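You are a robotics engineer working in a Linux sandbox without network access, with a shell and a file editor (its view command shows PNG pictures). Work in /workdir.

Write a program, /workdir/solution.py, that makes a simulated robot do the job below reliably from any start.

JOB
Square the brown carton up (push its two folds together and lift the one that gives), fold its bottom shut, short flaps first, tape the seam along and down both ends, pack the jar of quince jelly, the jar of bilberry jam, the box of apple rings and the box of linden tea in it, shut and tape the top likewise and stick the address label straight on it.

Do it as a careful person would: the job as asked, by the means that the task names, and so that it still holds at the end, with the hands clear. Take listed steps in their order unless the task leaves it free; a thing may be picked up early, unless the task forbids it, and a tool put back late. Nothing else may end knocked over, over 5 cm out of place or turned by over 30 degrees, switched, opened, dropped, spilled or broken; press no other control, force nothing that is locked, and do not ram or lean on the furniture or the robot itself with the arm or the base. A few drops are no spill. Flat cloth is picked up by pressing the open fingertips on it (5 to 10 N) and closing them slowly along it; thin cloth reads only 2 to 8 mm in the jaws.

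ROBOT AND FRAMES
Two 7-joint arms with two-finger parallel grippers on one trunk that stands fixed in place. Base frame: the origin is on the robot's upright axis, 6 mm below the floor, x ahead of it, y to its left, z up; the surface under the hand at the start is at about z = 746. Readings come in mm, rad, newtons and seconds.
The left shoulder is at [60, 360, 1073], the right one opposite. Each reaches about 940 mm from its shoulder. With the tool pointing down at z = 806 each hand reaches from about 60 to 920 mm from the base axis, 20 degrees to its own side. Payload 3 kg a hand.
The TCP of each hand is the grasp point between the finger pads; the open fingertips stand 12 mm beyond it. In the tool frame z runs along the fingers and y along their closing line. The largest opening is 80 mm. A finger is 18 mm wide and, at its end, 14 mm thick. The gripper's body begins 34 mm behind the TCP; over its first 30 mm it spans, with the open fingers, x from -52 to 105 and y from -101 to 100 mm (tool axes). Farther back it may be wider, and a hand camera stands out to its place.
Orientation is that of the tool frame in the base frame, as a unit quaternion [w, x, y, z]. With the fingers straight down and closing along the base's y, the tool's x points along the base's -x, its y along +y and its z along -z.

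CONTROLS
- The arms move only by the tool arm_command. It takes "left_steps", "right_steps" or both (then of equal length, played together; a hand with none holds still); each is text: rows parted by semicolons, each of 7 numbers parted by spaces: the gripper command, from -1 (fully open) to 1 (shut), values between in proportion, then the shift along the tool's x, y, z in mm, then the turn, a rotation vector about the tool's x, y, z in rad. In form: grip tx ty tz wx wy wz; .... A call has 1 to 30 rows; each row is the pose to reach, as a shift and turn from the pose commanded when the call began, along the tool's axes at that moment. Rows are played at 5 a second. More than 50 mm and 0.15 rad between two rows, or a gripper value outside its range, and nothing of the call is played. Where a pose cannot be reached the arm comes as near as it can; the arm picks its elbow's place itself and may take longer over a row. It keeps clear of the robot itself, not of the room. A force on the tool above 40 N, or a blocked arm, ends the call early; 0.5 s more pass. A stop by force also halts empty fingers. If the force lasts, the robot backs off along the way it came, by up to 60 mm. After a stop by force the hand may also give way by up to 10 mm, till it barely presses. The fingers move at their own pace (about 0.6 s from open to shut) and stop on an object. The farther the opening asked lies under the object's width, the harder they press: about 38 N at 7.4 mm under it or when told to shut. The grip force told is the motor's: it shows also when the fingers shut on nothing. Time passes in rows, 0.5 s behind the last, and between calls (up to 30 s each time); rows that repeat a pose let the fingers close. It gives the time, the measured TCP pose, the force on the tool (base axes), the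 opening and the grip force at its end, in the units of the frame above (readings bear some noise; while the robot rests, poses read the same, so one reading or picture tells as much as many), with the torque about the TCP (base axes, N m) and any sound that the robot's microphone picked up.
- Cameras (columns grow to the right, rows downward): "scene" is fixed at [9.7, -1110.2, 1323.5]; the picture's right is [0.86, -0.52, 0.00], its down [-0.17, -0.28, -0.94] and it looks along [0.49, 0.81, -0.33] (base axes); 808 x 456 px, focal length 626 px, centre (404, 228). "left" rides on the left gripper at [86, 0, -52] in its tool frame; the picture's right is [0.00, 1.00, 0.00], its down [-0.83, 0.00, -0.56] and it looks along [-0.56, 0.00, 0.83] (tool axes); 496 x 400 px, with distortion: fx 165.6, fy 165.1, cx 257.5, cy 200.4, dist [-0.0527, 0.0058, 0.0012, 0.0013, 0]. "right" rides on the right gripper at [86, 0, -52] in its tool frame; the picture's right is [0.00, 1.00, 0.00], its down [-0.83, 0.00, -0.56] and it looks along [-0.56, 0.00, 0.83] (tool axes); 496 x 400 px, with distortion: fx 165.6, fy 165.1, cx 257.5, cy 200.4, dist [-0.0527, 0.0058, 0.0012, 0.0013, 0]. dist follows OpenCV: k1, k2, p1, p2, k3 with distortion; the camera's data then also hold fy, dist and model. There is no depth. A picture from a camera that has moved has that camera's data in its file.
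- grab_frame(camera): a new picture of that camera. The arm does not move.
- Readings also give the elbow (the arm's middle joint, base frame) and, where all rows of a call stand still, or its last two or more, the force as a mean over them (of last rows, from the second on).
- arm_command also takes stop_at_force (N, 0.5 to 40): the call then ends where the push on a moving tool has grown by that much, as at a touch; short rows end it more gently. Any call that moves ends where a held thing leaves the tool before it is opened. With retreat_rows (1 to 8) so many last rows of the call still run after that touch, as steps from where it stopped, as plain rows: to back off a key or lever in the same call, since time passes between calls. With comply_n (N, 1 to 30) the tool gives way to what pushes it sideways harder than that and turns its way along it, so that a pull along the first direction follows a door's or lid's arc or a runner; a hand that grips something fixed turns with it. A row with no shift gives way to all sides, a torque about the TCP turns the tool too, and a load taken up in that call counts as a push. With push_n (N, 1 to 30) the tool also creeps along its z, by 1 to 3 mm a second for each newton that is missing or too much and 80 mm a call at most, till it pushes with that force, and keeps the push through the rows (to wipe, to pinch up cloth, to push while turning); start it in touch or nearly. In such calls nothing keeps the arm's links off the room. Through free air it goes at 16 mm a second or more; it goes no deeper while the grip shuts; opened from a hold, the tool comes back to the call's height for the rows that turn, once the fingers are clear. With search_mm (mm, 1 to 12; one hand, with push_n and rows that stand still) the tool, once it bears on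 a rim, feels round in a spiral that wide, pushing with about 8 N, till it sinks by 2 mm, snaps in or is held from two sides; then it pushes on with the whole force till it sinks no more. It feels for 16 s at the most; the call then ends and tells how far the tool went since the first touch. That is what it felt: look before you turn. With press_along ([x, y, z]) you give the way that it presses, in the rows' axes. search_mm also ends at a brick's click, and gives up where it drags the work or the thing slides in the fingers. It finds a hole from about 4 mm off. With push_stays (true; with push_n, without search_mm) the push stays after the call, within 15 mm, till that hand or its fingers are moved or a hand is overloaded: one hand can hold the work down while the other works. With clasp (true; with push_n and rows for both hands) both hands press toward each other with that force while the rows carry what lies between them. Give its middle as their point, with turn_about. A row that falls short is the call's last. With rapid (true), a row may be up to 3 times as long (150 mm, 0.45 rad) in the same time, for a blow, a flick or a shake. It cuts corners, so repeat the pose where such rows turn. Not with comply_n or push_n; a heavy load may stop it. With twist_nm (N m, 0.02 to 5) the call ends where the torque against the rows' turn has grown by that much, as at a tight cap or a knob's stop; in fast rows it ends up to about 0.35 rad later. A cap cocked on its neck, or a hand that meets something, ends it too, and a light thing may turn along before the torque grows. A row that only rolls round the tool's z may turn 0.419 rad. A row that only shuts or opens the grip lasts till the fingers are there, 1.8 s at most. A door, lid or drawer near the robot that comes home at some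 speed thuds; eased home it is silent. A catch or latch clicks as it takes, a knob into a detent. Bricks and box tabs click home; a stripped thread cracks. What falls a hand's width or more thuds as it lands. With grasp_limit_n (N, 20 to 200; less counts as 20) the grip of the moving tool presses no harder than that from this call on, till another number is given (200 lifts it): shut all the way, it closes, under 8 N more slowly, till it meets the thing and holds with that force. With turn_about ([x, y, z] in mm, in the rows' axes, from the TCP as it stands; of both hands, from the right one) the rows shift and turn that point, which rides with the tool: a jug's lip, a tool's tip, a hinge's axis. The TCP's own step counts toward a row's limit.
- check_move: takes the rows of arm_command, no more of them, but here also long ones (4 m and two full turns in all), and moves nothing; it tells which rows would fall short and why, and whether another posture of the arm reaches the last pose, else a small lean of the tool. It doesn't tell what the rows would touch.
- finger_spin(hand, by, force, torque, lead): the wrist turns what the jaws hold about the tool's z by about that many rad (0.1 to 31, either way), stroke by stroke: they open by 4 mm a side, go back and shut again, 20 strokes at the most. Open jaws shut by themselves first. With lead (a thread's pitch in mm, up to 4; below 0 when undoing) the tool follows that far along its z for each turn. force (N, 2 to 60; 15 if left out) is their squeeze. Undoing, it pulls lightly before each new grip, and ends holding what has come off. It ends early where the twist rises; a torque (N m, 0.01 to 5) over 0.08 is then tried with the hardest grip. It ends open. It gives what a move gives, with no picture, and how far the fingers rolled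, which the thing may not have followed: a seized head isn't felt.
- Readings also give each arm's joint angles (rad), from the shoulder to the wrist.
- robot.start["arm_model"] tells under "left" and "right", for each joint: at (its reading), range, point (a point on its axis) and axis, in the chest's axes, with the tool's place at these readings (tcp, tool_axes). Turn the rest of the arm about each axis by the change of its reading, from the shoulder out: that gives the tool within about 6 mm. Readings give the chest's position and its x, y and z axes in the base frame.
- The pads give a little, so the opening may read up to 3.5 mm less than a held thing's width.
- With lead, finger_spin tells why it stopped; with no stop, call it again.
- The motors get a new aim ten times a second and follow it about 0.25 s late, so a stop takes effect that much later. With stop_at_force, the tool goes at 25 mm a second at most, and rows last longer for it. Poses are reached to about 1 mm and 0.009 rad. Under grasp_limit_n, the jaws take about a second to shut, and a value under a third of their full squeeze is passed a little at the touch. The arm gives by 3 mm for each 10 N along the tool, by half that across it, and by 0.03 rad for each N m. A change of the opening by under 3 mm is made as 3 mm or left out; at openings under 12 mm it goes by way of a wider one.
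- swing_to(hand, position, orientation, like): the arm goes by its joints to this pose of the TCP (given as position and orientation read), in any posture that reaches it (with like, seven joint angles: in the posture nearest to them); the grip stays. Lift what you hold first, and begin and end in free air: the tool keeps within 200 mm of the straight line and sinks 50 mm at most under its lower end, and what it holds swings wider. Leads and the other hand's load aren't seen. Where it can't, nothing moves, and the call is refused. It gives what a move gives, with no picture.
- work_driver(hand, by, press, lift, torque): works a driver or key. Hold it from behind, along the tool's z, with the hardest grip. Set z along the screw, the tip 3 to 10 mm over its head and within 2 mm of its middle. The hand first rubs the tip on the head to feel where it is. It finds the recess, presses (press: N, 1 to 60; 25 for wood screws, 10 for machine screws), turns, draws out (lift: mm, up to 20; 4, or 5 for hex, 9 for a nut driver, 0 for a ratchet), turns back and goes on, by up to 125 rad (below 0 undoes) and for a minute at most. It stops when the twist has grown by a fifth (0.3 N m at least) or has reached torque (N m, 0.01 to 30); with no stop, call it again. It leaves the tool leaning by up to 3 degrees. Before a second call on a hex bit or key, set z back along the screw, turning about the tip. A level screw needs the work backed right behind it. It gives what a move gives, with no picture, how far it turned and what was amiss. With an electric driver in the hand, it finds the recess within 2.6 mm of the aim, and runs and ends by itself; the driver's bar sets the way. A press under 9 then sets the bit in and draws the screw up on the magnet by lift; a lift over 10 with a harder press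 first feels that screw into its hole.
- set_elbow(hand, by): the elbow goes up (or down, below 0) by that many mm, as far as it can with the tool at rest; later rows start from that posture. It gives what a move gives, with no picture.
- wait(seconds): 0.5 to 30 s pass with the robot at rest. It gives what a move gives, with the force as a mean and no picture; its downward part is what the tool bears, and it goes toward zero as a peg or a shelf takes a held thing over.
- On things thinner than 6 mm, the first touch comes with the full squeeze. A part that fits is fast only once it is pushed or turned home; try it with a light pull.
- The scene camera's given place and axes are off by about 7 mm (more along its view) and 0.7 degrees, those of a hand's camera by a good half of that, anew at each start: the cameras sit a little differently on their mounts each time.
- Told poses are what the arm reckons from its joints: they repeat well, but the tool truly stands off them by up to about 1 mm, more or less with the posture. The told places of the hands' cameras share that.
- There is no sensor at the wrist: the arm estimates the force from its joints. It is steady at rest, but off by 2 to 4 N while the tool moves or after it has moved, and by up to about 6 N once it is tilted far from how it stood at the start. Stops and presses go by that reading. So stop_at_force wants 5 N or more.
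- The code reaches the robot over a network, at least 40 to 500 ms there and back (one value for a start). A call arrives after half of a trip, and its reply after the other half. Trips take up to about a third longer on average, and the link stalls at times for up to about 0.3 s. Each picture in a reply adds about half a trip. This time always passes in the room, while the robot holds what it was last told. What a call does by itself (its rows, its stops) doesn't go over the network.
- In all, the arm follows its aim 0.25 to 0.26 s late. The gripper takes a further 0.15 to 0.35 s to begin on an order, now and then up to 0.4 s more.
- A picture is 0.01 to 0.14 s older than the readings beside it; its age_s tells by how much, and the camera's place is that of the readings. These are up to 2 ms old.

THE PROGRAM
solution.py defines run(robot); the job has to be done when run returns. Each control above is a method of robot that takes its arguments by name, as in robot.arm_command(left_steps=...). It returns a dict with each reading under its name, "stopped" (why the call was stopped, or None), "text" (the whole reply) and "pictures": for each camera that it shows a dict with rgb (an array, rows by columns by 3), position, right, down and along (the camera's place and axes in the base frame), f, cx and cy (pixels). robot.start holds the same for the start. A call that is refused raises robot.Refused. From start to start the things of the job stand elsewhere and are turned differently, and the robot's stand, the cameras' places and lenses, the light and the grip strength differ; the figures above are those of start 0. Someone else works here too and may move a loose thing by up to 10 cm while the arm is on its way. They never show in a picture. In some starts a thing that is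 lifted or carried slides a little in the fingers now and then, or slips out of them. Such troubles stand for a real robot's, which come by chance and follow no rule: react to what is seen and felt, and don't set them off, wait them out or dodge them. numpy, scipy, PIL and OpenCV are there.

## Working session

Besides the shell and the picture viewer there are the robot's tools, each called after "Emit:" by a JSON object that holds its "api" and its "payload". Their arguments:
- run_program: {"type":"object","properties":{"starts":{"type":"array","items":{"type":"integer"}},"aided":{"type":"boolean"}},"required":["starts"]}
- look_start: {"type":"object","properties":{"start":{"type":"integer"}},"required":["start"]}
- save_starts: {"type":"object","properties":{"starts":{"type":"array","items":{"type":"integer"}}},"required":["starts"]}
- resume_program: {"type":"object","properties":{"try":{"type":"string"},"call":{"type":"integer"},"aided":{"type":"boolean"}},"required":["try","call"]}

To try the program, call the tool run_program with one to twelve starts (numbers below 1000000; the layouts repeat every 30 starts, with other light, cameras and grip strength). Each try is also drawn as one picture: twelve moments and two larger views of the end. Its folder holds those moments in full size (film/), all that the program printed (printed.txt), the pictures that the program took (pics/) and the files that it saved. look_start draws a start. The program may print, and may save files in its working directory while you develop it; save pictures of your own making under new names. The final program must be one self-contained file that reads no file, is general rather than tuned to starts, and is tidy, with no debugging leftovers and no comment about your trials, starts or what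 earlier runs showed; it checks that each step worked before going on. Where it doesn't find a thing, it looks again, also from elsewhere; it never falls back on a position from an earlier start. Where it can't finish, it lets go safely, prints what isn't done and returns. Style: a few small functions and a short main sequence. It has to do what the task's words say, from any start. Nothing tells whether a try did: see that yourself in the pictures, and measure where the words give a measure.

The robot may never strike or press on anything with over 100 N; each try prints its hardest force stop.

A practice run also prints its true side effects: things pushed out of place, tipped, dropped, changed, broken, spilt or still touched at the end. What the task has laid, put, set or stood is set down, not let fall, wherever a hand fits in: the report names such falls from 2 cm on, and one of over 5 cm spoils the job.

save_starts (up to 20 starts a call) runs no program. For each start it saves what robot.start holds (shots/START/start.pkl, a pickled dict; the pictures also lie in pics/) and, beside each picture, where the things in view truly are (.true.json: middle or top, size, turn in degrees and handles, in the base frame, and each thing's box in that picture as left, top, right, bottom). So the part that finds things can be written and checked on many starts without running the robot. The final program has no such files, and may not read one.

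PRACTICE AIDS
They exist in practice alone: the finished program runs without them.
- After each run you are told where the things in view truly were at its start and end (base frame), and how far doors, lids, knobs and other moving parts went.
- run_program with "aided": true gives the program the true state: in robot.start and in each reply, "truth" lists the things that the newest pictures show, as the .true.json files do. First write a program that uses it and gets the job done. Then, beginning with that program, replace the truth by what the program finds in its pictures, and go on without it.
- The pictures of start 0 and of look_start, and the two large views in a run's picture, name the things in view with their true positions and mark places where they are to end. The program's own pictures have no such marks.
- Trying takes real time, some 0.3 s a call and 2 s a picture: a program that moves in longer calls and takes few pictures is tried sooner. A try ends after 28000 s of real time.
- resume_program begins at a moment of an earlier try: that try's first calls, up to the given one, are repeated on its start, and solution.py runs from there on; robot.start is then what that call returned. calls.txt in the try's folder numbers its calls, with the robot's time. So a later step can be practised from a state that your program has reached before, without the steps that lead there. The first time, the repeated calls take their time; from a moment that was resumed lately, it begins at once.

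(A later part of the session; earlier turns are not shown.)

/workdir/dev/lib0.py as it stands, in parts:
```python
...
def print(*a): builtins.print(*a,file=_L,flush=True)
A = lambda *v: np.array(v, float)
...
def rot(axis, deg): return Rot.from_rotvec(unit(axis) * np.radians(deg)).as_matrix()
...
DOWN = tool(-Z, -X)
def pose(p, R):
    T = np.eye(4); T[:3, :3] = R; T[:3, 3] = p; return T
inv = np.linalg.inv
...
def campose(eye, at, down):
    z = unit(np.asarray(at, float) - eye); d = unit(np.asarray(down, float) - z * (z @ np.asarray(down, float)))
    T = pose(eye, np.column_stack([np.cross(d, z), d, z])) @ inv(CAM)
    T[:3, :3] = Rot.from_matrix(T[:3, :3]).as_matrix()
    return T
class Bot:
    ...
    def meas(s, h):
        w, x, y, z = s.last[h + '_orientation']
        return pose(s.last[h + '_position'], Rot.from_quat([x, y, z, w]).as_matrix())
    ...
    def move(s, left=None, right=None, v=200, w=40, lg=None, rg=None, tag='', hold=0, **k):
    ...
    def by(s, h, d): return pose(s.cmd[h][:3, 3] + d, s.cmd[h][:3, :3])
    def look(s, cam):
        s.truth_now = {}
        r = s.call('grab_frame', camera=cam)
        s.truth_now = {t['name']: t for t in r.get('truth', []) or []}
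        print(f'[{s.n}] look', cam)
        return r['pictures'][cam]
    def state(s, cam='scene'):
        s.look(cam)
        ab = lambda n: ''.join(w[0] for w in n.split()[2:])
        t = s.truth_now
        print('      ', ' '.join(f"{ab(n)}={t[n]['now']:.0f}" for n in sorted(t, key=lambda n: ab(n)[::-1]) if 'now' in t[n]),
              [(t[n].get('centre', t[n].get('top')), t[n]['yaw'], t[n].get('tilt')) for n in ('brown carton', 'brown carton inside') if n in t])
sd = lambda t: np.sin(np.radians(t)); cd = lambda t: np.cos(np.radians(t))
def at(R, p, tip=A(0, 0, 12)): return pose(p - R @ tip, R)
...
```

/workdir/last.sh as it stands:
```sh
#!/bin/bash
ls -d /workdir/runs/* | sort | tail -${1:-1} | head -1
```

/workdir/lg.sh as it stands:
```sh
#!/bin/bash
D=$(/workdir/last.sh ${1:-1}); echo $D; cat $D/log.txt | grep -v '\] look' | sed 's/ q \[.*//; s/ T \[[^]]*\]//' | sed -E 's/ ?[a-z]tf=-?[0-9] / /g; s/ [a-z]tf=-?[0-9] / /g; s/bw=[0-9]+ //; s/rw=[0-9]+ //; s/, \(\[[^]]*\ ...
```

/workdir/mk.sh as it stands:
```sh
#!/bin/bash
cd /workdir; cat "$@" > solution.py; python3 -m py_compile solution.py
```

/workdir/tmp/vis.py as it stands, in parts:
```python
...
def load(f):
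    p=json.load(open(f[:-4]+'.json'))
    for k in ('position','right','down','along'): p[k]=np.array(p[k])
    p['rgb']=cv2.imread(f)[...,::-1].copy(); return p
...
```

```bash
cd /workdir && cat tmp/kin.py && cat tmp/vis.py && ls shots/5 shots/5/pics && python3 -c "
import json
for t in json.load(open('shots/5/pics/000_scene.true.json')) if isinstance(json.load(open('shots/5/pics/000_scene.true.json')),list) else json.load(open('shots/5/pics/000_scene.true.json')).items(): print(str(t)[:1500])
"; ls runs/023_start5 runs/012_start19 runs/012_start19/pics
```

```text
import numpy as np, pickle
from scipy.spatial.transform import Rotation as Rot
from scipy.optimize import minimize
np.set_printoptions(precision=2, suppress=True, linewidth=200)
A = lambda *v: np.array(v, float)
X, Y, Z = np.eye(3)
def unit(v): v = np.asarray(v, float); return v / np.linalg.norm(v)
def rot(axis, deg): return Rot.from_rotvec(unit(axis) * np.radians(deg)).as_matrix()
def tool(z, x):
    z = unit(z); x = unit(np.asarray(x, float) - z * (z @ np.asarray(x, float)))
    return np.column_stack([x, np.cross(z, x), z])
DOWN = tool(-Z, -X)
def pose(p, R):
    T = np.eye(4); T[:3, :3] = R; T[:3, 3] = p; return T
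def at(R, p, tip=A(0, 0, 12)): return pose(p - R @ tip, R)
M = pickle.load(open('/workdir/shots/5/start.pkl', 'rb'))['arm_model']
RNG = np.array(M['left']['range'])
def rod(a, t):
    K = np.array([[0, -a[2], a[1]], [a[2], 0, -a[0]], [-a[1], a[0], 0]]); return np.eye(3) + np.sin(t) * K + (1 - np.cos(t)) * K @ K
def fk(h, q):
    m = M[h]; R = np.eye(3); t = A(0, 0, 1073.1); P = []; Ax = []
    for a, p, q0, qi in zip(m['axis'], m['point'], m['at'], q):
        a = unit(a); p = A(*p); P.append(R @ p + t); Ax.append(R @ a)
        r = rod(a, qi - q0); t = t + R @ (p - r @ p); R = R @ r
    T = pose(R @ m['tcp'] + t, R @ np.array(m['tool_axes']).T)
    P = np.array(P); Ax = np.array(Ax)
    return T, P, np.vstack([np.cross(Ax, T[:3, 3] - P).T / 300, Ax.T])
def ik(h, T, q, n=60, centre=0.0):
    q = np.array(q, float)
    for i in range(n):
        F, P, J = fk(h, q)
        e = np.r_[(T[:3, 3] - F[:3, 3]) / 300, Rot.from_matrix(T[:3, :3] @ F[:3, :3].T).as_rotvec()]
        if np.linalg.norm(e) < 1e-4 and not centre: break
        Jp = J.T @ np.linalg.inv(J @ J.T + 1e-3 * np.eye(6))
        push = np.exp(-(q - RNG[:, 0]) / .2) - np.exp(-(RNG[:, 1] - q) / .2)
        d = Jp @ e + (np.eye(7) - np.linalg.pinv(J) @ J) @ push * (centre if i < n - 8 else 0)
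        q = np.clip(q + d / max(1, np.abs(d).max() / .3), *RNG.T)
    return q, np.linalg.norm(e)
def margin(q): return np.minimum(q - RNG[:, 0], RNG[:, 1] - q)
HOME = A(0.3, 0, 0, 2.2, 0, 0.95, 0.3)
def track(h, Ts, q=HOME, centre=0.05):
    out = []
    for T in Ts:
        F = fk(h, q)[0]; w = Rot.from_matrix(F[:3, :3].T @ T[:3, :3]).as_rotvec()
        for t in np.linspace(0, 1, 7)[1:]:
            q, e = ik(h, pose(F[:3, 3] + t * (T[:3, 3] - F[:3, 3]), F[:3, :3] @ Rot.from_rotvec(w * t).as_matrix()), q, 14, centre)
        out.append((q, e))
    return out
def show(name, h, Ts, q=HOME):
    for q, e in track(h, Ts if isinstance(Ts, list) else [Ts], q):
        P = fk(h, q)[1]
        print(name, h[0], 'e%.3f' % e, 'm%.2f@%d' % (margin(q).min(), margin(q).argmin() + 1), q, 'elb', P[3].round(), 'wr', P[5].round())
    return q
import json,cv2,numpy as np
def load(f):
    p=json.load(open(f[:-4]+'.json'))
    for k in ('position','right','down','along'): p[k]=np.array(p[k])
    p['rgb']=cv2.imread(f)[...,::-1].copy(); return p
def proj(p,P):
    d=P-p['position']; x=d@p['right'];y=d@p['down'];z=d@p['along']
    ok=z>1; z=np.where(ok,z,1)
    x=x/z;y=y/z
    if 'dist' in p:
        k1,k2,p1,p2,k3=p['dist'];r2=x*x+y*y; ok&=r2<5
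        f=1+k1*r2+k2*r2*r2
        x,y=x*f+2*p1*x*y+p2*(r2+2*x*x),y*f+p1*(r2+2*y*y)+2*p2*x*y
    u=p['cx']+p['f']*x;v=p['cy']+p.get('fy',p['f'])*y
    return np.where(ok,u,-1),np.where(ok,v,-1)
def plane(p,o,ex,ey,xr,yr,res):
    a,b=np.meshgrid(np.arange(xr[0],xr[1],res),np.arange(yr[1],yr[0],-res))
    P=np.array(o)+a[...,None]*np.array(ex)+b[...,None]*np.array(ey)
    u,v=proj(p,P)
    return cv2.remap(p['rgb'],u.astype('f4'),v.astype('f4'),cv2.INTER_CUBIC)[...,::-1].copy()
def grid(im,xr,yr,res,step=10):
    for x in range(int(np.ceil(xr[0]/step))*step,xr[1],step):
        c=int((x-xr[0])/res)
        if x%(2*step)==0: cv2.putText(im,str(x),(c-10,12),0,0.4,(0,255,255),1)
        for y in range(int(np.ceil(yr[0]/step))*step,yr[1],step):
            r=int((yr[1]-y)/res); cv2.circle(im,(c,r),1,(0,255,255),-1)
            if y%(2*step)==0: cv2.putText(im,str(y),(2,r+4),0,0.4,(0,255,255),1)
    return im
def gam(im,g=0.5): return (255*(im/255.)**g).astype('u1')
shots/5:
pics
start.pkl

shots/5/pics:
000_left.json
000_left.png
000_left.true.json
000_right.json
000_right.png
000_right.true.json
000_scene.json
000_scene.png
000_scene.true.json
('time_s', 0.0)
('things', [{'name': 'jar of quince jelly', 'centre': [427.0, 408.0, 764.0], 'size': [52.0, 52.0, 62.0], 'yaw': 179.0, 'tilt': 0, 'foot_top_z': [733.0, 795.0], 'box': [278, 204, 299, 233]}, {'name': 'brown carton inside', 'top': [511.0, 136.0, 822.0], 'size': [228.0, 158.0], 'yaw': -88.0}, {'name': 'jar of bilberry jam', 'centre': [736.0, -221.0, 764.0], 'size': [52.0, 52.0, 62.0], 'yaw': 68.0, 'tilt': 0, 'foot_top_z': [733.0, 795.0], 'box': [530, 269, 561, 309]}, {'name': 'box of apple rings', 'centre': [432.0, -239.0, 753.0], 'size': [52.0, 85.0, 40.0], 'yaw': -98.0, 'tilt': 0, 'foot_top_z': [733.0, 773.0], 'box': [369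, 312, 429, 356]}, {'name': 'box of linden tea', 'centre': [600.0, 367.0, 751.0], 'size': [48.0, 75.0, 36.0], 'yaw': 173.0, 'tilt': 0, 'foot_top_z': [733.0, 769.0], 'box': [347, 207, 372, 230]}, {'name': 'address label', 'centre': [751.0, 377.0, 808.0], 'size': [76.0, 114.0, 0.0], 'yaw': -59.0, 'tilt': 0, 'foot_top_z': [808.0, 809.0], 'box': [387, 183, 434, 196]}, {'name': 'brown carton back bottom flap', 'centre': [469.0, -35.0, 745.0], 'handles': [[436.0, -76.0, 745.0]], 'moves': 'turns', 'axis': [0.04, -1.0, 0.0], 'pivot': [513.0, -34.0, 745.0], 'now': 0.0, 'shut_open': [90.0, 0.0], 'box': [329, 263, 421, 317]}, {'name': 'brown carton right bottom flap', 'centre': [475.0, -70.0, 738.0], 'handles': [[439.0, -45.0, 737.0]], 'moves': 'turns', 'axis': [-0.04, 1.0, -0.03], 'pivot': [518.0, -69.0, 738.0], 'now': -0.0, 'shut_open': [90.0, 0.0], 'box': [344, 287, 4
runs/012_start19:
calls.txt
film
film.png
log.txt
pics
printed.txt
solution.py

runs/012_start19/pics:
000_left.json
000_left.png
000_right.json
000_right.png
000_scene.json
000_scene.png
003_right.json
003_right.png
007_right.json
007_right.png
011_right.json
011_right.png
012_left.json
012_left.png
014_left.json
014_left.png
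018_left.json
018_left.png
020_left.json
020_left.png
023_left.json
023_left.png
024_right.json
024_right.png
026_left.json
026_left.png
029_left.json
029_left.png
031_left.json
031_left.png
034_left.json
034_left.png
036_left.json
036_left.png
037_right.json
037_right.png

runs/023_start5:
calls.txt
film
film.png
log.txt
pics
printed.txt
solution.py
```

```bash
cd /workdir && ./show.py 12 3 400 right:0,1 left:0,1,3,7 
```

```text
(no output)
```

View /workdir/tmp/m.png

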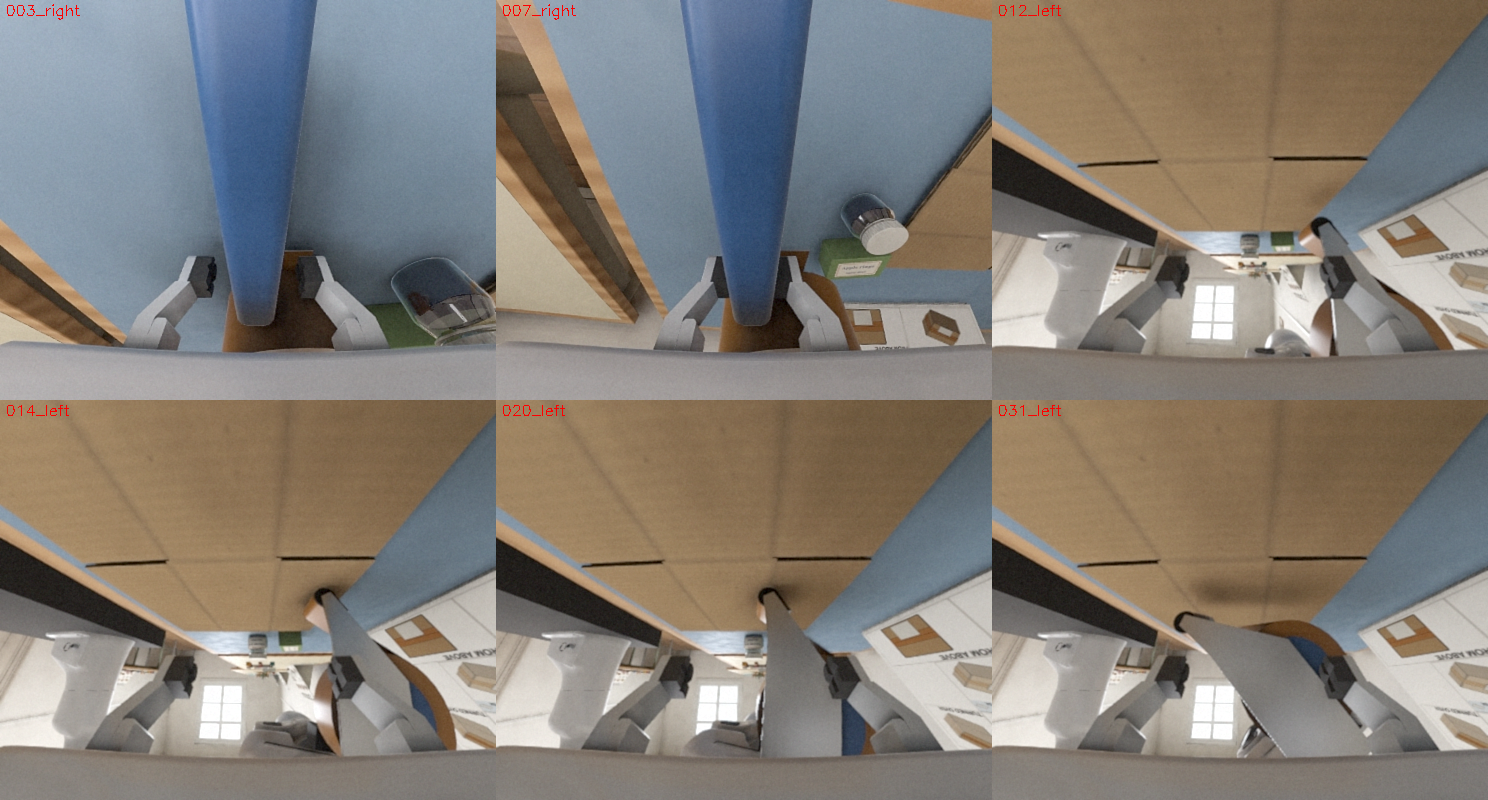

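```bash
cd /workdir && ls runs/003_start19/pics runs/004_start29/pics | grep png | tr '\n' ' '; cat dev/e1.py dev/e2.py | head -60
```

```text
000_left.png 000_right.png 000_scene.png 002_right.png 005_right.png 009_right.png 013_right.png 016_right.png 020_right.png 023_left.png 027_left.png 030_left.png 000_left.png 000_right.png 000_scene.png 002_right.png 005_right.png 007_scene.png 008_left.png 009_right.png 012_scene.png 013_right.png 015_scene.png 017_scene.png 019_scene.png 021_scene.png 023_scene.png 025_scene.png 028_scene.png def run(robot):
    b = Bot(robot)
    print(robot.start.keys(), type(robot.start.get('truth')))
    g = A(*b.truth['blue tape gun']['centre']); print(b.truth['blue tape gun'])
    f = A(*b.truth['address label']['centre'])
    views = [(g + A(0, 0, 200), g, X), (g + A(90, 0, 130), g + A(90, 0, 0), X), (g + A(70, 110, 110), g + A(70, 0, 0), -Y), (g + A(70, -150, 110), g + A(70, 0, 0), Y),(g + A(-40, 120, 110), g + A(-20, 0, 0), -Y), (g + A(130, 70, 100), g + A(110, -20, 0), -Y)]
    for e, a, d in views:
        T = campose(e, a, d)
        b.move(right=[pose(T[:3,3]+A(0,0,60),T[:3,:3]),T]); b.look('right')
        print(b.truth_now.get('blue tape gun'), [n for n in b.truth_now if 'carton' not in n])
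        b.move(right=b.by('right',A(0,0,60)))
    print(b.last['text'])
    for e, a, d in [(f + A(0, 0, 160), f, X), (f + A(-150, 0, 50), f, X), (f + A(-50, 140, 50), f+A(-30,0,0), -Y)]:
        T = campose(e, a, d)
        b.move(left=[pose(T[:3,3]+A(0,0,60),T[:3,:3]),T]); b.look('left')
        b.move(left=b.by('left',A(0,0,60)))
def run(robot):
    b = Bot(robot)
    zt = b.truth['jar of bilberry jam']['foot_top_z'][0]
    ci = b.truth['brown carton inside']
    R = rot(Z, ci['yaw'] + 90); u, v = R[:, 0], R[:, 1]   # u: toward top, v: left
    c = A(*ci['top'][:2], zt) + 44.5 * u
    RL = lambda t: R @ rot(X, -t) @ tool(-Z, Y)
    RR = R @ rot(X, 12) @ tool(-Z, -Y)
    tip = A(-9, 0, 12)
    def at(Rr, y, z): return pose(c + v * y + Z * z - Rr @ tip, Rr)
    b.move(left=[at(RL(0), 135, 100), at(RL(0), 135, 2)], right=[at(RR, -300, 100), at(RR, -300, 5)], lg=50, rg=50)
    b.look('left'); b.look('right')
    b.move(left=at(RL(0), 120, 2))
    b.move(right=at(RR, -270, 5), stop_at_force=10, v=10)
    b.state()
    y0 = (b.meas('right')[:3, 3] + RR @ tip - c) @ v
    print('y0', y0)
    b.move(right=at(RR, y0 + 4, 5), left=b.cmd['left'], v=10, hold=2); b.state('right')
    r = 166; cy = y0 + r + 4
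    def arc(t): return at(RR, cy - r * np.cos(np.radians(t)), -1 + r * np.sin(np.radians(t)) - t / 9)
    t0 = 2
    for t1 in (6, 12, 20, 45, 70, 90):
        ts = np.linspace(t0, t1, 6)[1:]
        b.move(right=[arc(t) for t in ts], left=[at(RL(t / 3), 120, 2 + 18 * np.sin(np.radians(t / 3))) for t in ts], tag=f'arc {t1}', hold=2); t0 = t1
        b.state()
    b.move(right=b.by('right', -v * 40), v=30); b.state()
    b.call('wait', seconds=5); b.state()
```

```bash
cd /workdir && ./show.py 3 4 330 all:: 
```

```text
(no output)
```

View /workdir/tmp/m.png

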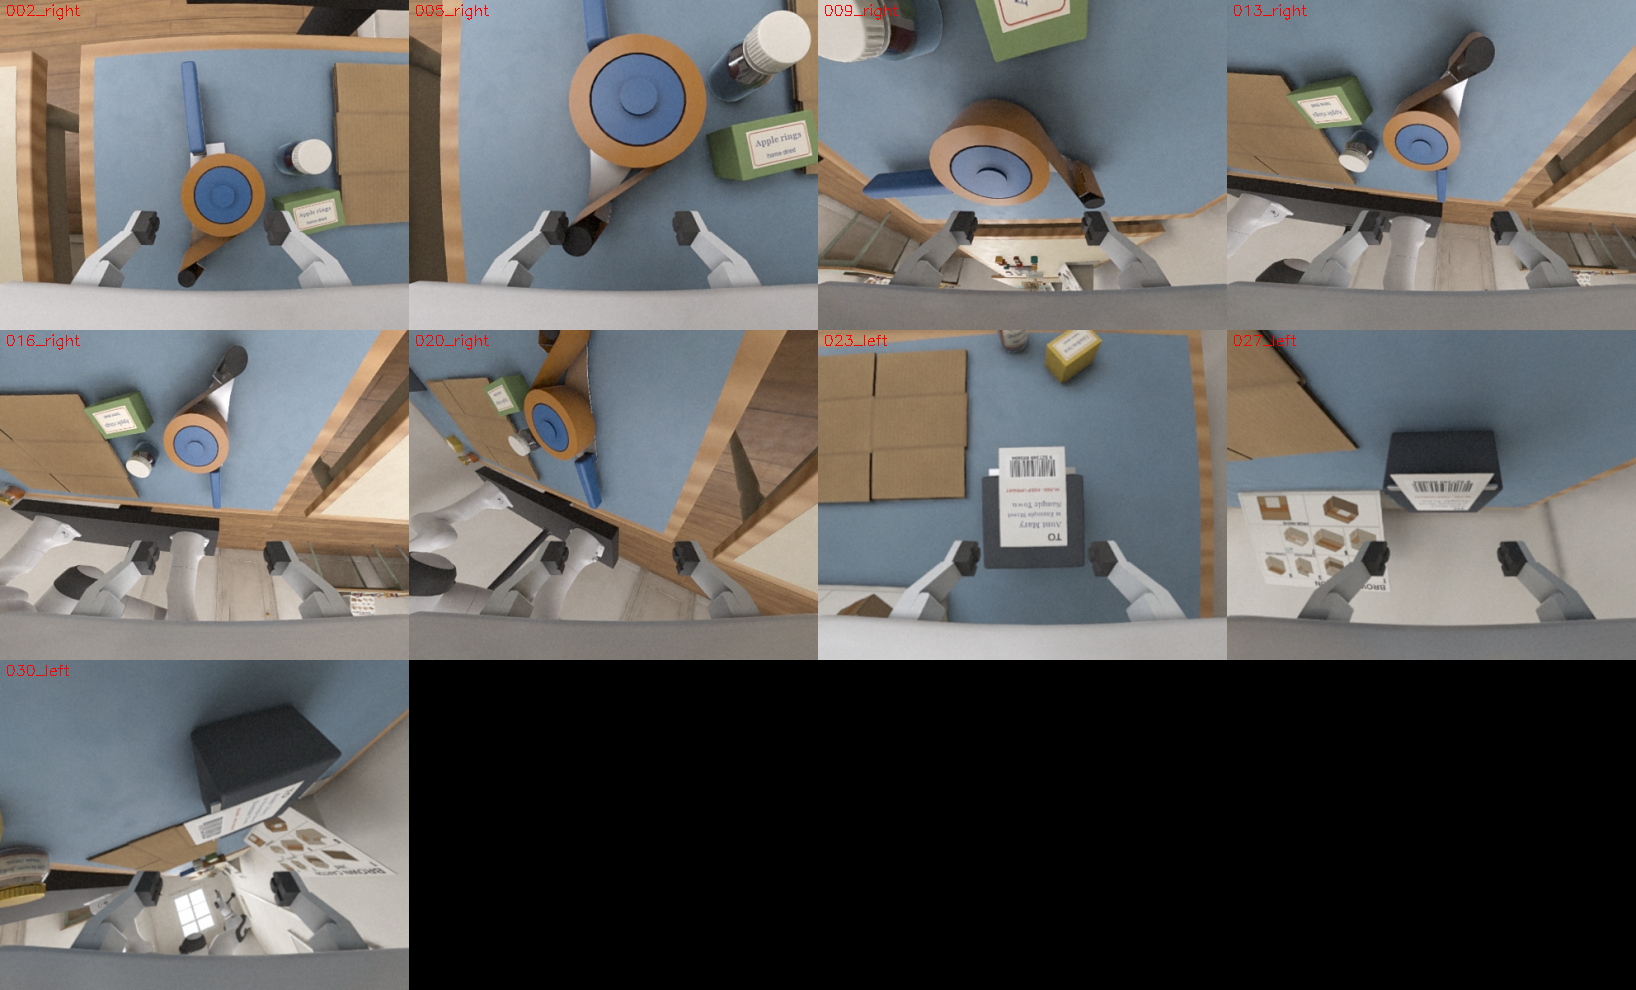

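```bash
cd /workdir && cat > tmp/z.py <<'E'
import cv2,numpy as np,glob
def c(f,x0,y0,x1,y1,H=480,g=0.55):
    im=cv2.imread(f)[y0:y1,x0:x1]; s=H/im.shape[0]
    im=cv2.resize(im,None,fx=s,fy=s,interpolation=cv2.INTER_CUBIC)
    return (255*(im/255.)**g).astype('u1')[:H]
D='runs/003_start19/pics/'
r1=np.hstack([c(D+'005_right.png',160,170,320,330),c(D+'009_right.png',260,150,380,270),c(D+'013_right.png',220,25,340,145)])
r2=np.hstack([c(D+'002_right.png',190,250,300,360),c(D+'016_right.png',200,10,320,130),c(D+'020_right.png',130,0,250,120)])
cv2.imwrite('tmp/m.png',np.vstack([r1,r2]))
E
python3 tmp/z.py; ls pics | head; ls start0/pics
```

```text
000_left.json
000_left.png
000_right.json
000_right.png
000_scene.json
000_scene.png
```

View /workdir/tmp/m.png

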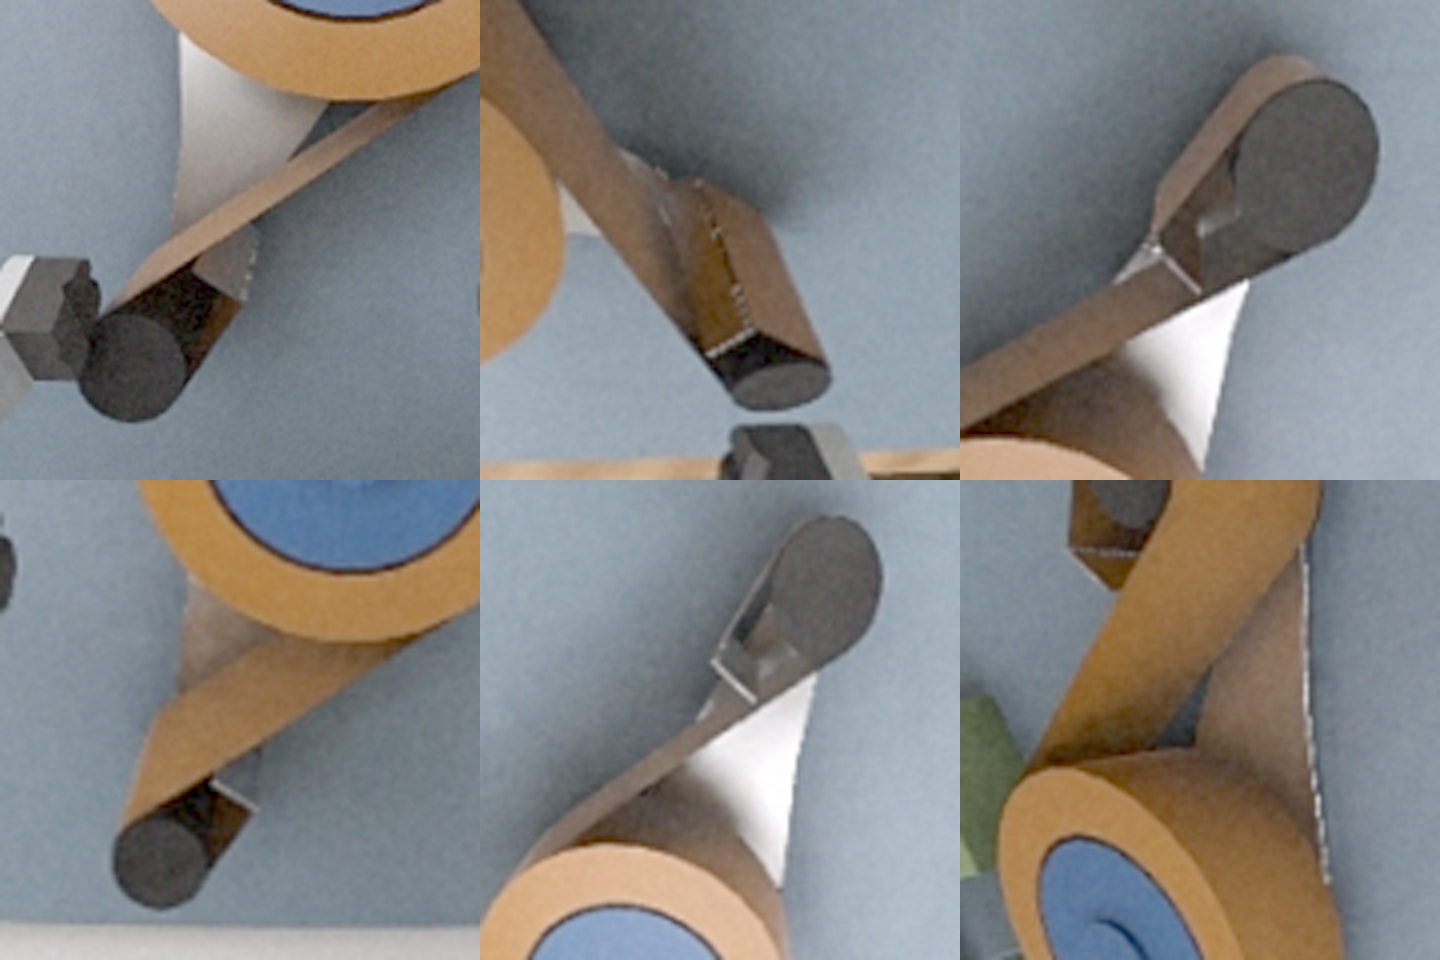

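```bash
cd /workdir && grep -o "'name': '[^']*leaflet[^}]*" <(python3 -c "
import json
print(json.load(open('shots/5/pics/000_scene.true.json')))"); cat > dev/e15.py <<'E'
def run(robot):
    b = Bot(robot); zt = 733
    grip = pose([-45, -16.5, 2], DOWN)
    roller = (inv(grip) @ A(142.5, -51.5, 0, 1))[:3]
    def gun(x, z, al): return at(rot(Y, al) @ rot(X, 90) @ DOWN, A(509.6 + x, 0.6, 924.5 + z), roller)
    def see():
        b.state(); print([t for n, t in b.truth_now.items() if 'tape' in n])
    b.move(right=[gun(160, 100, 100) @ pose([0, 0, -150], np.eye(3)), gun(160, 60, 100), gun(150, -50, 100)], hold=2); see()
    b.move(right=gun(125, -50, 100), stop_at_force=6, v=15)
    x = (b.meas('right') @ [*roller, 1])[0] - 509.6; print('x', x)
    b.move(right=gun(x - 2, -50, 100), v=15, hold=4); see()
    b.move(right=gun(x - 2, -25, 100), v=20, hold=2); see()
    b.move(right=gun(x - 2, 0, 100), v=20, hold=2); see()
    b.move(right=[gun(x - 11 + 9 * cd(t), 9 * sd(t), 100 - t / 9) for t in (22, 45, 68, 90)], v=20, hold=2); see()
    b.move(right=gun(70, 9, 90), v=25, hold=2); see(); b.look('left')
E
./mk.sh dev/lib0.py dev/e15.py
```

```text
(no output)
```

Emit:
{"api": "resume_program", "payload": {"try": "023_start5", "call": 141, "aided": true}}

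```text
start 5: the program ran to its end; ended at 284 s after 14 calls; force stops 0; side effects: parcel back bottom is still touched; parcel front bottom is still touched; parcel gun is still touched; picture: runs/024_start5/film.png
truly, at the start (base frame, mm): jar of quince jelly middle [427.0, 408.0, 764.0], turned 179.0 degrees; brown carton inside top [511.0, 136.0, 822.0], turned -88.0 degrees; jar of bilberry jam middle [736.0, -221.0, 764.0], turned 68.0 degrees; box of apple rings middle [432.0, -239.0, 753.0], turned -98.0 degrees; box of linden tea middle [600.0, 367.0, 751.0], turned 173.0 degrees; address label middle [751.0, 377.0, 808.0], turned -59.0 degrees; brown carton back bottom flap middle [469.0, -35.0, 745.0], turned to 0.0 degrees (shut 90.0, open 0.0); brown carton right bottom flap middle [475.0, -70.0, 738.0], turned to -0.0 degrees (shut 90.0, open 0.0); brown carton back wall middle [563.0, -31.0, 745.0], turned to 178.0 degrees (shut 90.0, open 0.0); brown carton right wall middle [565.0, -67.0, 738.0], turned to 2.0 degrees (shut 90.0, open 0.0); brown carton left bottom flap middle [464.0, 170.0, 742.0], turned to 0.0 degrees (shut 90.0, open 0.0); brown carton left wall middle [554.0, 173.0, 742.0], turned to 2.0 degrees (shut 90.0, open 0.0); brown carton front bottom flap middle [462.0, 134.0, 735.0], turned to 0.0 degrees (shut 90.0, open 0.0); brown carton left top flap middle [644.0, 177.0, 742.0], turned to 0.0 degrees (shut 90.0, open 0.0); brown carton back top flap middle [657.0, -27.0, 745.0], turned to 0.0 degrees (shut 90.0, open 0.0); label feeder middle [773.0, 390.0, 771.0], turned -59.0 degrees
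truly, at the end (base frame, mm): brown carton middle [509.0, -86.0, 870.0], turned 0.0 degrees; jar of quince jelly middle [427.0, 408.0, 764.0], turned 179.0 degrees; brown carton inside top [509.0, 0.0, 914.0], turned 0.0 degrees; jar of bilberry jam middle [736.0, -221.0, 764.0], turned 68.0 degrees; box of apple rings middle [432.0, -239.0, 753.0], turned -98.0 degrees; box of linden tea middle [600.0, 367.0, 751.0], turned 173.0 degrees; address label middle [751.0, 377.0, 808.0], turned -59.0 degrees; brown carton left bottom flap middle [431.0, 1.0, 917.0], turned to 89.6 degrees (shut 90.0, open 0.0); blue tape gun middle [632.0, 0.0, 1078.0], turned 175.0 degrees; brown carton front bottom flap middle [509.0, -43.0, 922.0], turned to 87.3 degrees (shut 90.0, open 0.0); brown carton back bottom flap middle [510.0, 44.0, 922.0], turned to 87.5 degrees (shut 90.0, open 0.0); brown carton left wall middle [388.0, 1.0, 870.0], turned to 89.7 degrees (shut 90.0, open 0.0); brown carton back wall middle [510.0, 87.0, 870.0], turned to 90.3 degrees (shut 90.0, open 0.0); brown carton right bottom flap middle [588.0, 0.0, 917.0], turned to 89.6 degrees (shut 90.0, open 0.0); brown carton left top flap middle [388.0, 1.0, 780.0], turned to -0.0 degrees (shut 90.0, open 0.0); brown carton front top flap middle [509.0, -85.0, 776.0], turned to 1.5 degrees (shut 90.0, open 0.0)
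truly, parts that move: brown carton back bottom flap turns from 90 (shut) to 0 (open) degrees: 0 at the start, 0 to 90.3 on the way, 87.5 at the end; brown carton right bottom flap turns from 90 (shut) to 0 (open) degrees: -0 at the start, -0 to 90 on the way, 89.6 at the end; brown carton back wall turns from 90 (shut) to 0 (open) degrees: 178 at the start, 90.1 to 178 on the way, 90.3 at the end; brown carton right wall turns from 90 (shut) to 0 (open) degrees: 2 at the start, 2 to 89.9 on the way, 89.7 at the end; brown carton left bottom flap turns from 90 (shut) to 0 (open) degrees: 0 at the start, 0 to 90 on the way, 89.6 at the end; brown carton left wall turns from 90 (shut) to 0 (open) degrees: 2 at the start, 2 to 89.9 on the way, 89.7 at the end; brown carton front bottom flap turns from 90 (shut) to 0 (open) degrees: 0 at the start, 0 to 90.3 on the way, 87.3 at the end; brown carton left top flap turns from 90 (shut) to 0 (open) degrees: 0 at the start, 0 to 0 on the way, -0 at the end
```

```bash
cd /workdir && ./lg.sh; CROP=200,0,650,330 ./show.py -1 3 380 scene:: left:-1
```

```text
/workdir/runs/024_start5
[1] t=261.9 
 r [727.6, -1.6, 1054.8] err [ 1. -0.2 1.7] 0.4 F [-1.2, -1, -0.9] gap 21.8 41.0
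 bbf=90 fbf=90 lbf=90 rbf=90 lw=90 [([509, -86, 870], 0, 90)]
[{'name': 'blue tape gun', 'centre': [738, 0, 1009], 'size': [307, 125, 58], 'yaw': 179, 'tilt': 90, 'foot_top_z': [847, 1171], 'handles': [[736, -1, 1104]]}]
[3] t=265.5 STOP stopped in row 9 (right hand): the force on the tool changed by as much as was asked; the commanded pose now lies on the row's line, as far along as the tool got
 r [705.4, -2.5, 1056.2] err [ 3.8 -1.1 3.1] 1.4 F [3.7, -1.7, -2.5] gap 21.8 41.2
 ## heard: rip
x 132.99631517150056
[4] t=267.5 
 r [708.8, -0.8, 1052.1] err [ 1.2 0.6 -1. ] 0.5 F [1.7, -1.9, -3.3] gap 21.8 41.4
 bbf=87 fbf=86 lbf=90 rbf=90 lw=90 [([509, -87, 870], 0, 90)]
[{'name': 'blue tape gun', 'centre': [719, 0, 1006], 'size': [307, 125, 58], 'yaw': -179, 'tilt': 90, 'foot_top_z': [845, 1168], 'handles': [[717, 0, 1101]]}]
[6] t=270.8 
 r [708.7, -1.2, 1077.5] err [ 1.1 0.2 -0.6] 0.4 F [4.6, -0.9, -4] gap 21.8 40.4
 ## heard: rip
 bbf=87 fbf=86 lbf=90 rbf=90 lw=90 [([509, -87, 870], 0, 90)]
[{'name': 'blue tape gun', 'centre': [719, 0, 1032], 'size': [307, 125, 58], 'yaw': 180, 'tilt': 90, 'foot_top_z': [870, 1194], 'handles': [[717, 0, 1127]]}]
[8] t=274.0 
 r [707.9, -0.5, 1101.9] err [ 0.3 0.9 -1.2] 1.3 F [-0.3, 1.2, -2.6] gap 21.8 40.4
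 ## heard: rip
 bbf=87 fbf=86 lbf=90 rbf=90 lw=90 [([509, -87, 870], 0, 90)]
[{'name': 'blue tape gun', 'centre': [717, 1, 1056], 'size': [307, 125, 58], 'yaw': 180, 'tilt': 90, 'foot_top_z': [893, 1219], 'handles': [[718, 0, 1151]]}]
[10] t=278.2 
 r [667.5, -0.2, 1121.6] err [0.9 1.2 0.6] 0.6 F [2.4, -1.3, 1.7] gap 21.8 41.5
 ## heard: rip
 bbf=87 fbf=86 lbf=90 rbf=90 lw=90 [([509, -87, 870], 0, 90)]
[{'name': 'blue tape gun', 'centre': [685, 1, 1078], 'size': [307, 125, 58], 'yaw': 166, 'tilt': 90, 'foot_top_z': [924, 1232], 'handles': [[669, 1, 1172]]}]
[12] t=282.2 
 r [615.4, -1.1, 1122.1] err [0.8 0.3 1.1] 1.4 F [2.3, 0, 1.5] gap 21.8 41.4
 ## heard: rip
 bbf=88 fbf=87 lbf=90 rbf=90 lw=90 [([509, -86, 870], 0, 90)]
[{'name': 'blue tape gun', 'centre': [632, 0, 1078], 'size': [307, 125, 58], 'yaw': 175, 'tilt': 90, 'foot_top_z': [923, 1233], 'handles': [[617, 0, 1172]]}]
```

View /workdir/tmp/m.png

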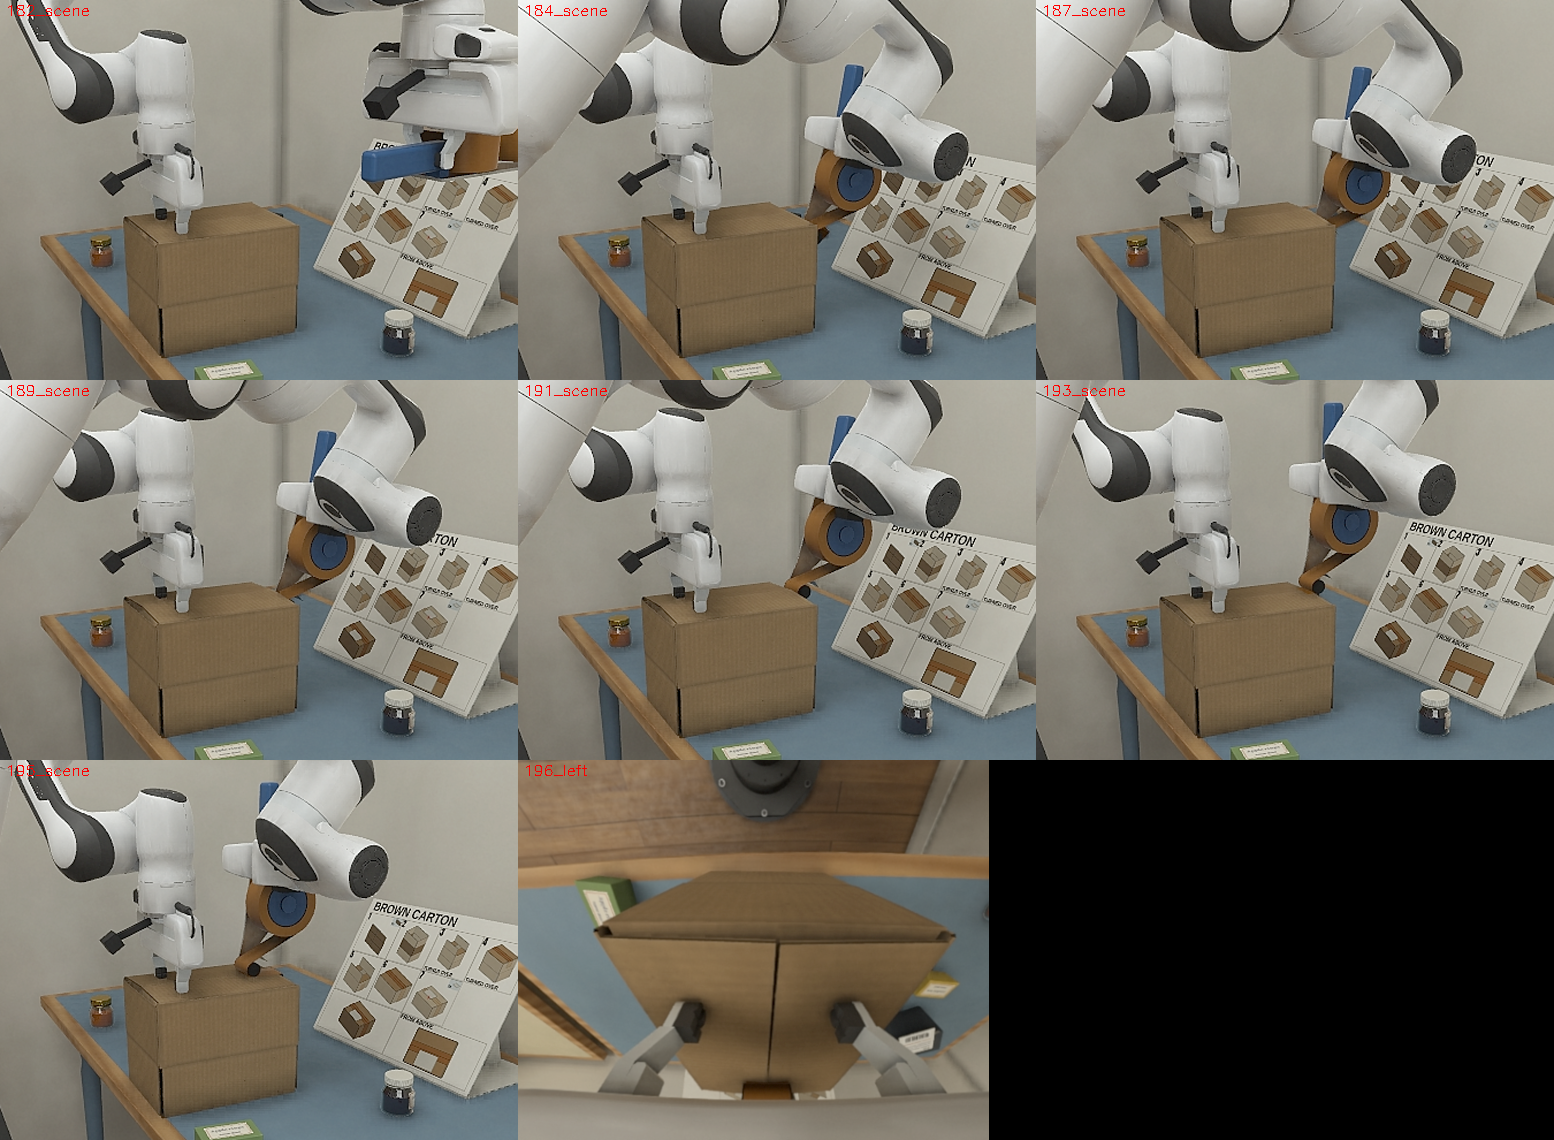

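```bash
cd /workdir && cat > dev/e16.py <<'E'
def run(robot):
    b = Bot(robot); zt = 733
    grip = pose([-45, -16.5, 2], DOWN)
    roller = (inv(grip) @ A(142.5, -51.5, 0, 1))[:3]
    O = A(509.6, 0.6, 924.5)
    def gun(x, z, al): return at(rot(Y, al) @ rot(X, 90) @ DOWN, O + A(x, 0, z), roller)
    def see(c='left'):
        b.state(c); print([t for n, t in b.truth_now.items() if 'tape' in n and 'gun' not in n])
    b.move(right=gun(70, 8, 90), v=25, hold=2)
    b.move(left=[b.by('left', A(0, 0, 40)), b.by('left', A(0, 150, 60)), campose(O + A(110, 130, 60), O + A(100, 0, -10), Z)]); see()
    b.move(left=campose(O + A(190, 130, 30), O + A(120, 0, -20), Z)); see()
    b.move(left=campose(O + A(60, 160, 70), O + A(60, 0, -10), Z))
    for x in (50, 20):
        b.move(right=gun(x, 8, 90), v=25, hold=2); see()
    b.move(right=gun(20, 20, 90), v=25, hold=2); see()
    b.move(right=gun(20, 8, 90), v=25, hold=2); see()
    b.move(right=gun(-60, 8, 70), v=60, hold=2); see(); see('scene')
E
./mk.sh dev/lib0.py dev/e16.py
```

```text
(no output)
```

Emit:
{"api": "resume_program", "payload": {"try": "024_start5", "call": 153, "aided": true}}

```text
start 5: the program ran to its end; ended at 309 s after 17 calls; force stops 0; side effects: parcel gun is still touched; picture: runs/025_start5/film.png
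truly, at the start (base frame, mm): jar of quince jelly middle [427.0, 408.0, 764.0], turned 179.0 degrees; brown carton inside top [511.0, 136.0, 822.0], turned -88.0 degrees; jar of bilberry jam middle [736.0, -221.0, 764.0], turned 68.0 degrees; box of apple rings middle [432.0, -239.0, 753.0], turned -98.0 degrees; box of linden tea middle [600.0, 367.0, 751.0], turned 173.0 degrees; address label middle [751.0, 377.0, 808.0], turned -59.0 degrees; brown carton back bottom flap middle [469.0, -35.0, 745.0], turned to 0.0 degrees (shut 90.0, open 0.0); brown carton right bottom flap middle [475.0, -70.0, 738.0], turned to -0.0 degrees (shut 90.0, open 0.0); brown carton back wall middle [563.0, -31.0, 745.0], turned to 178.0 degrees (shut 90.0, open 0.0); brown carton right wall middle [565.0, -67.0, 738.0], turned to 2.0 degrees (shut 90.0, open 0.0); brown carton left bottom flap middle [464.0, 170.0, 742.0], turned to 0.0 degrees (shut 90.0, open 0.0); brown carton left wall middle [554.0, 173.0, 742.0], turned to 2.0 degrees (shut 90.0, open 0.0); brown carton front bottom flap middle [462.0, 134.0, 735.0], turned to 0.0 degrees (shut 90.0, open 0.0); brown carton left top flap middle [644.0, 177.0, 742.0], turned to 0.0 degrees (shut 90.0, open 0.0); brown carton back top flap middle [657.0, -27.0, 745.0], turned to 0.0 degrees (shut 90.0, open 0.0); label feeder middle [773.0, 390.0, 771.0], turned -59.0 degrees
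truly, at the end (base frame, mm): brown carton middle [509.0, -86.0, 870.0], turned 0.0 degrees; jar of quince jelly middle [427.0, 408.0, 764.0], turned 179.0 degrees; brown carton inside top [509.0, 1.0, 914.0], turned 0.0 degrees; jar of bilberry jam middle [736.0, -221.0, 764.0], turned 68.0 degrees; box of apple rings middle [432.0, -239.0, 753.0], turned -98.0 degrees; blue tape gun middle [449.0, -10.0, 1087.0], turned -34.0 degrees; brown carton back bottom flap middle [510.0, 45.0, 922.0], turned to 88.2 degrees (shut 90.0, open 0.0); brown carton right bottom flap middle [588.0, 1.0, 917.0], turned to 89.6 degrees (shut 90.0, open 0.0); brown carton back wall middle [510.0, 88.0, 870.0], turned to 90.4 degrees (shut 90.0, open 0.0); brown carton front bottom flap middle [509.0, -42.0, 922.0], turned to 88.3 degrees (shut 90.0, open 0.0); brown carton right wall middle [631.0, 1.0, 870.0], turned to 89.6 degrees (shut 90.0, open 0.0); brown carton left bottom flap middle [431.0, 1.0, 917.0], turned to 89.6 degrees (shut 90.0, open 0.0); brown carton back top flap middle [510.0, 88.0, 776.0], turned to 0.0 degrees (shut 90.0, open 0.0); brown carton left wall middle [388.0, 2.0, 870.0], turned to 89.6 degrees (shut 90.0, open 0.0); brown carton right top flap middle [631.0, 1.0, 780.0], turned to -0.0 degrees (shut 90.0, open 0.0); brown carton front top flap middle [509.0, -85.0, 776.0], turned to 0.9 degrees (shut 90.0, open 0.0)
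truly, parts that move: brown carton back bottom flap turns from 90 (shut) to 0 (open) degrees: 0 at the start, 0 to 90 on the way, 88.2 at the end; brown carton right bottom flap turns from 90 (shut) to 0 (open) degrees: -0 at the start, -0 to 89.7 on the way, 89.6 at the end; brown carton back wall turns from 90 (shut) to 0 (open) degrees: 178 at the start, 90.2 to 178 on the way, 90.4 at the end; brown carton right wall turns from 90 (shut) to 0 (open) degrees: 2 at the start, 2 to 89.6 on the way, 89.6 at the end; brown carton left bottom flap turns from 90 (shut) to 0 (open) degrees: 0 at the start, 0 to 89.7 on the way, 89.6 at the end; brown carton left wall turns from 90 (shut) to 0 (open) degrees: 2 at the start, 2 to 89.8 on the way, 89.6 at the end; brown carton front bottom flap turns from 90 (shut) to 0 (open) degrees: 0 at the start, 0 to 89.7 on the way, 88.3 at the end; brown carton left top flap turns from 90 (shut) to 0 (open) degrees: 0 at the start, 0 to 0 on the way, -0 at the end
```

```bash
cd /workdir && ./lg.sh; CROP=200,0,650,330 ./show.py -1 3 400 left:-6: scene:-1
```

```text
/workdir/runs/025_start5
[1] t=283.7 
 r [614.5, -1.4, 1121.6] err [-0.1 -0. 1.6] 0.3 F [1.5, 0.5, 2.3] gap 21.8 40.9
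[2] t=288.4 
 l [611, 31.5, 974.9] err [-0.9 0.9 -3.4] 0.8 F [-2.2, 4, -1.7] gap 80.0 0.1
 ## heard: rip
 bbf=88 fbf=88 lbf=90 rbf=90 lw=90 [([509, -86, 870], 0, 90)]
[]
[4] t=290.6 
 l [651.6, 42.2, 963.3] err [-0.6 -0.4 -1.6] 0.2 F [0.4, -0.5, 0.8] gap 80.0 0.1
 bbf=88 fbf=88 lbf=90 rbf=90 [([509, -86, 870], 0, 90)]
[]
[6] t=292.9 
 l [568.8, 61.3, 989.3] err [-0.8 1.1 -1.9] 0.3 F [0.6, 1.5, 0] gap 80.0 0.0
[7] t=294.9 
 r [594.7, -1.5, 1120.4] err [ 0.1 -0.1 0.4] 0.3 F [-0.1, -0.1, -1.6] gap 21.8 40.6
 bbf=88 fbf=88 lbf=90 rbf=90 lw=90 [([509, -86, 870], 0, 90)]
[]
[9] t=297.9 
 r [564.2, -1.3, 1120] err [-0.4 0.1 0. ] 0.3 F [-0.8, -1.1, -3.4] gap 21.8 41.4
 bbf=88 fbf=88 lbf=90 rbf=90 lw=90 [([509, -86, 870], 0, 90)]
[]
[11] t=300.4 
 r [564.4, -1.1, 1131.9] err [-0.2 0.3 -0.1] 0.3 F [0.3, -0.2, -3.8] gap 21.8 40.5
 bbf=88 fbf=88 lbf=90 rbf=90 lw=90 [([509, -86, 870], 0, 90)]
[]
[13] t=302.9 
 r [564.5, -1.1, 1120.1] err [-0.1 0.3 0.1] 0.2 F [0.2, -0.5, -0.8] gap 21.8 41.0
 bbf=88 fbf=88 lbf=90 rbf=90 lw=90 [([509, -86, 870], 0, 90)]
[]
[15] t=307.3 
 r [418.1, -0.8, 1120.9] err [-0.3 0.6 0.2] 0.2 F [-0.8, -0.8, -1] gap 21.8 41.3
 ## heard: snap
 bbf=88 fbf=88 lbf=90 rbf=90 lw=90 [([509, -86, 870], 0, 90)]
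[]
 bbf=88 fbf=88 lbf=90 rbf=90 lw=90 [([509, -86, 870], 0, 90)]
[]
```

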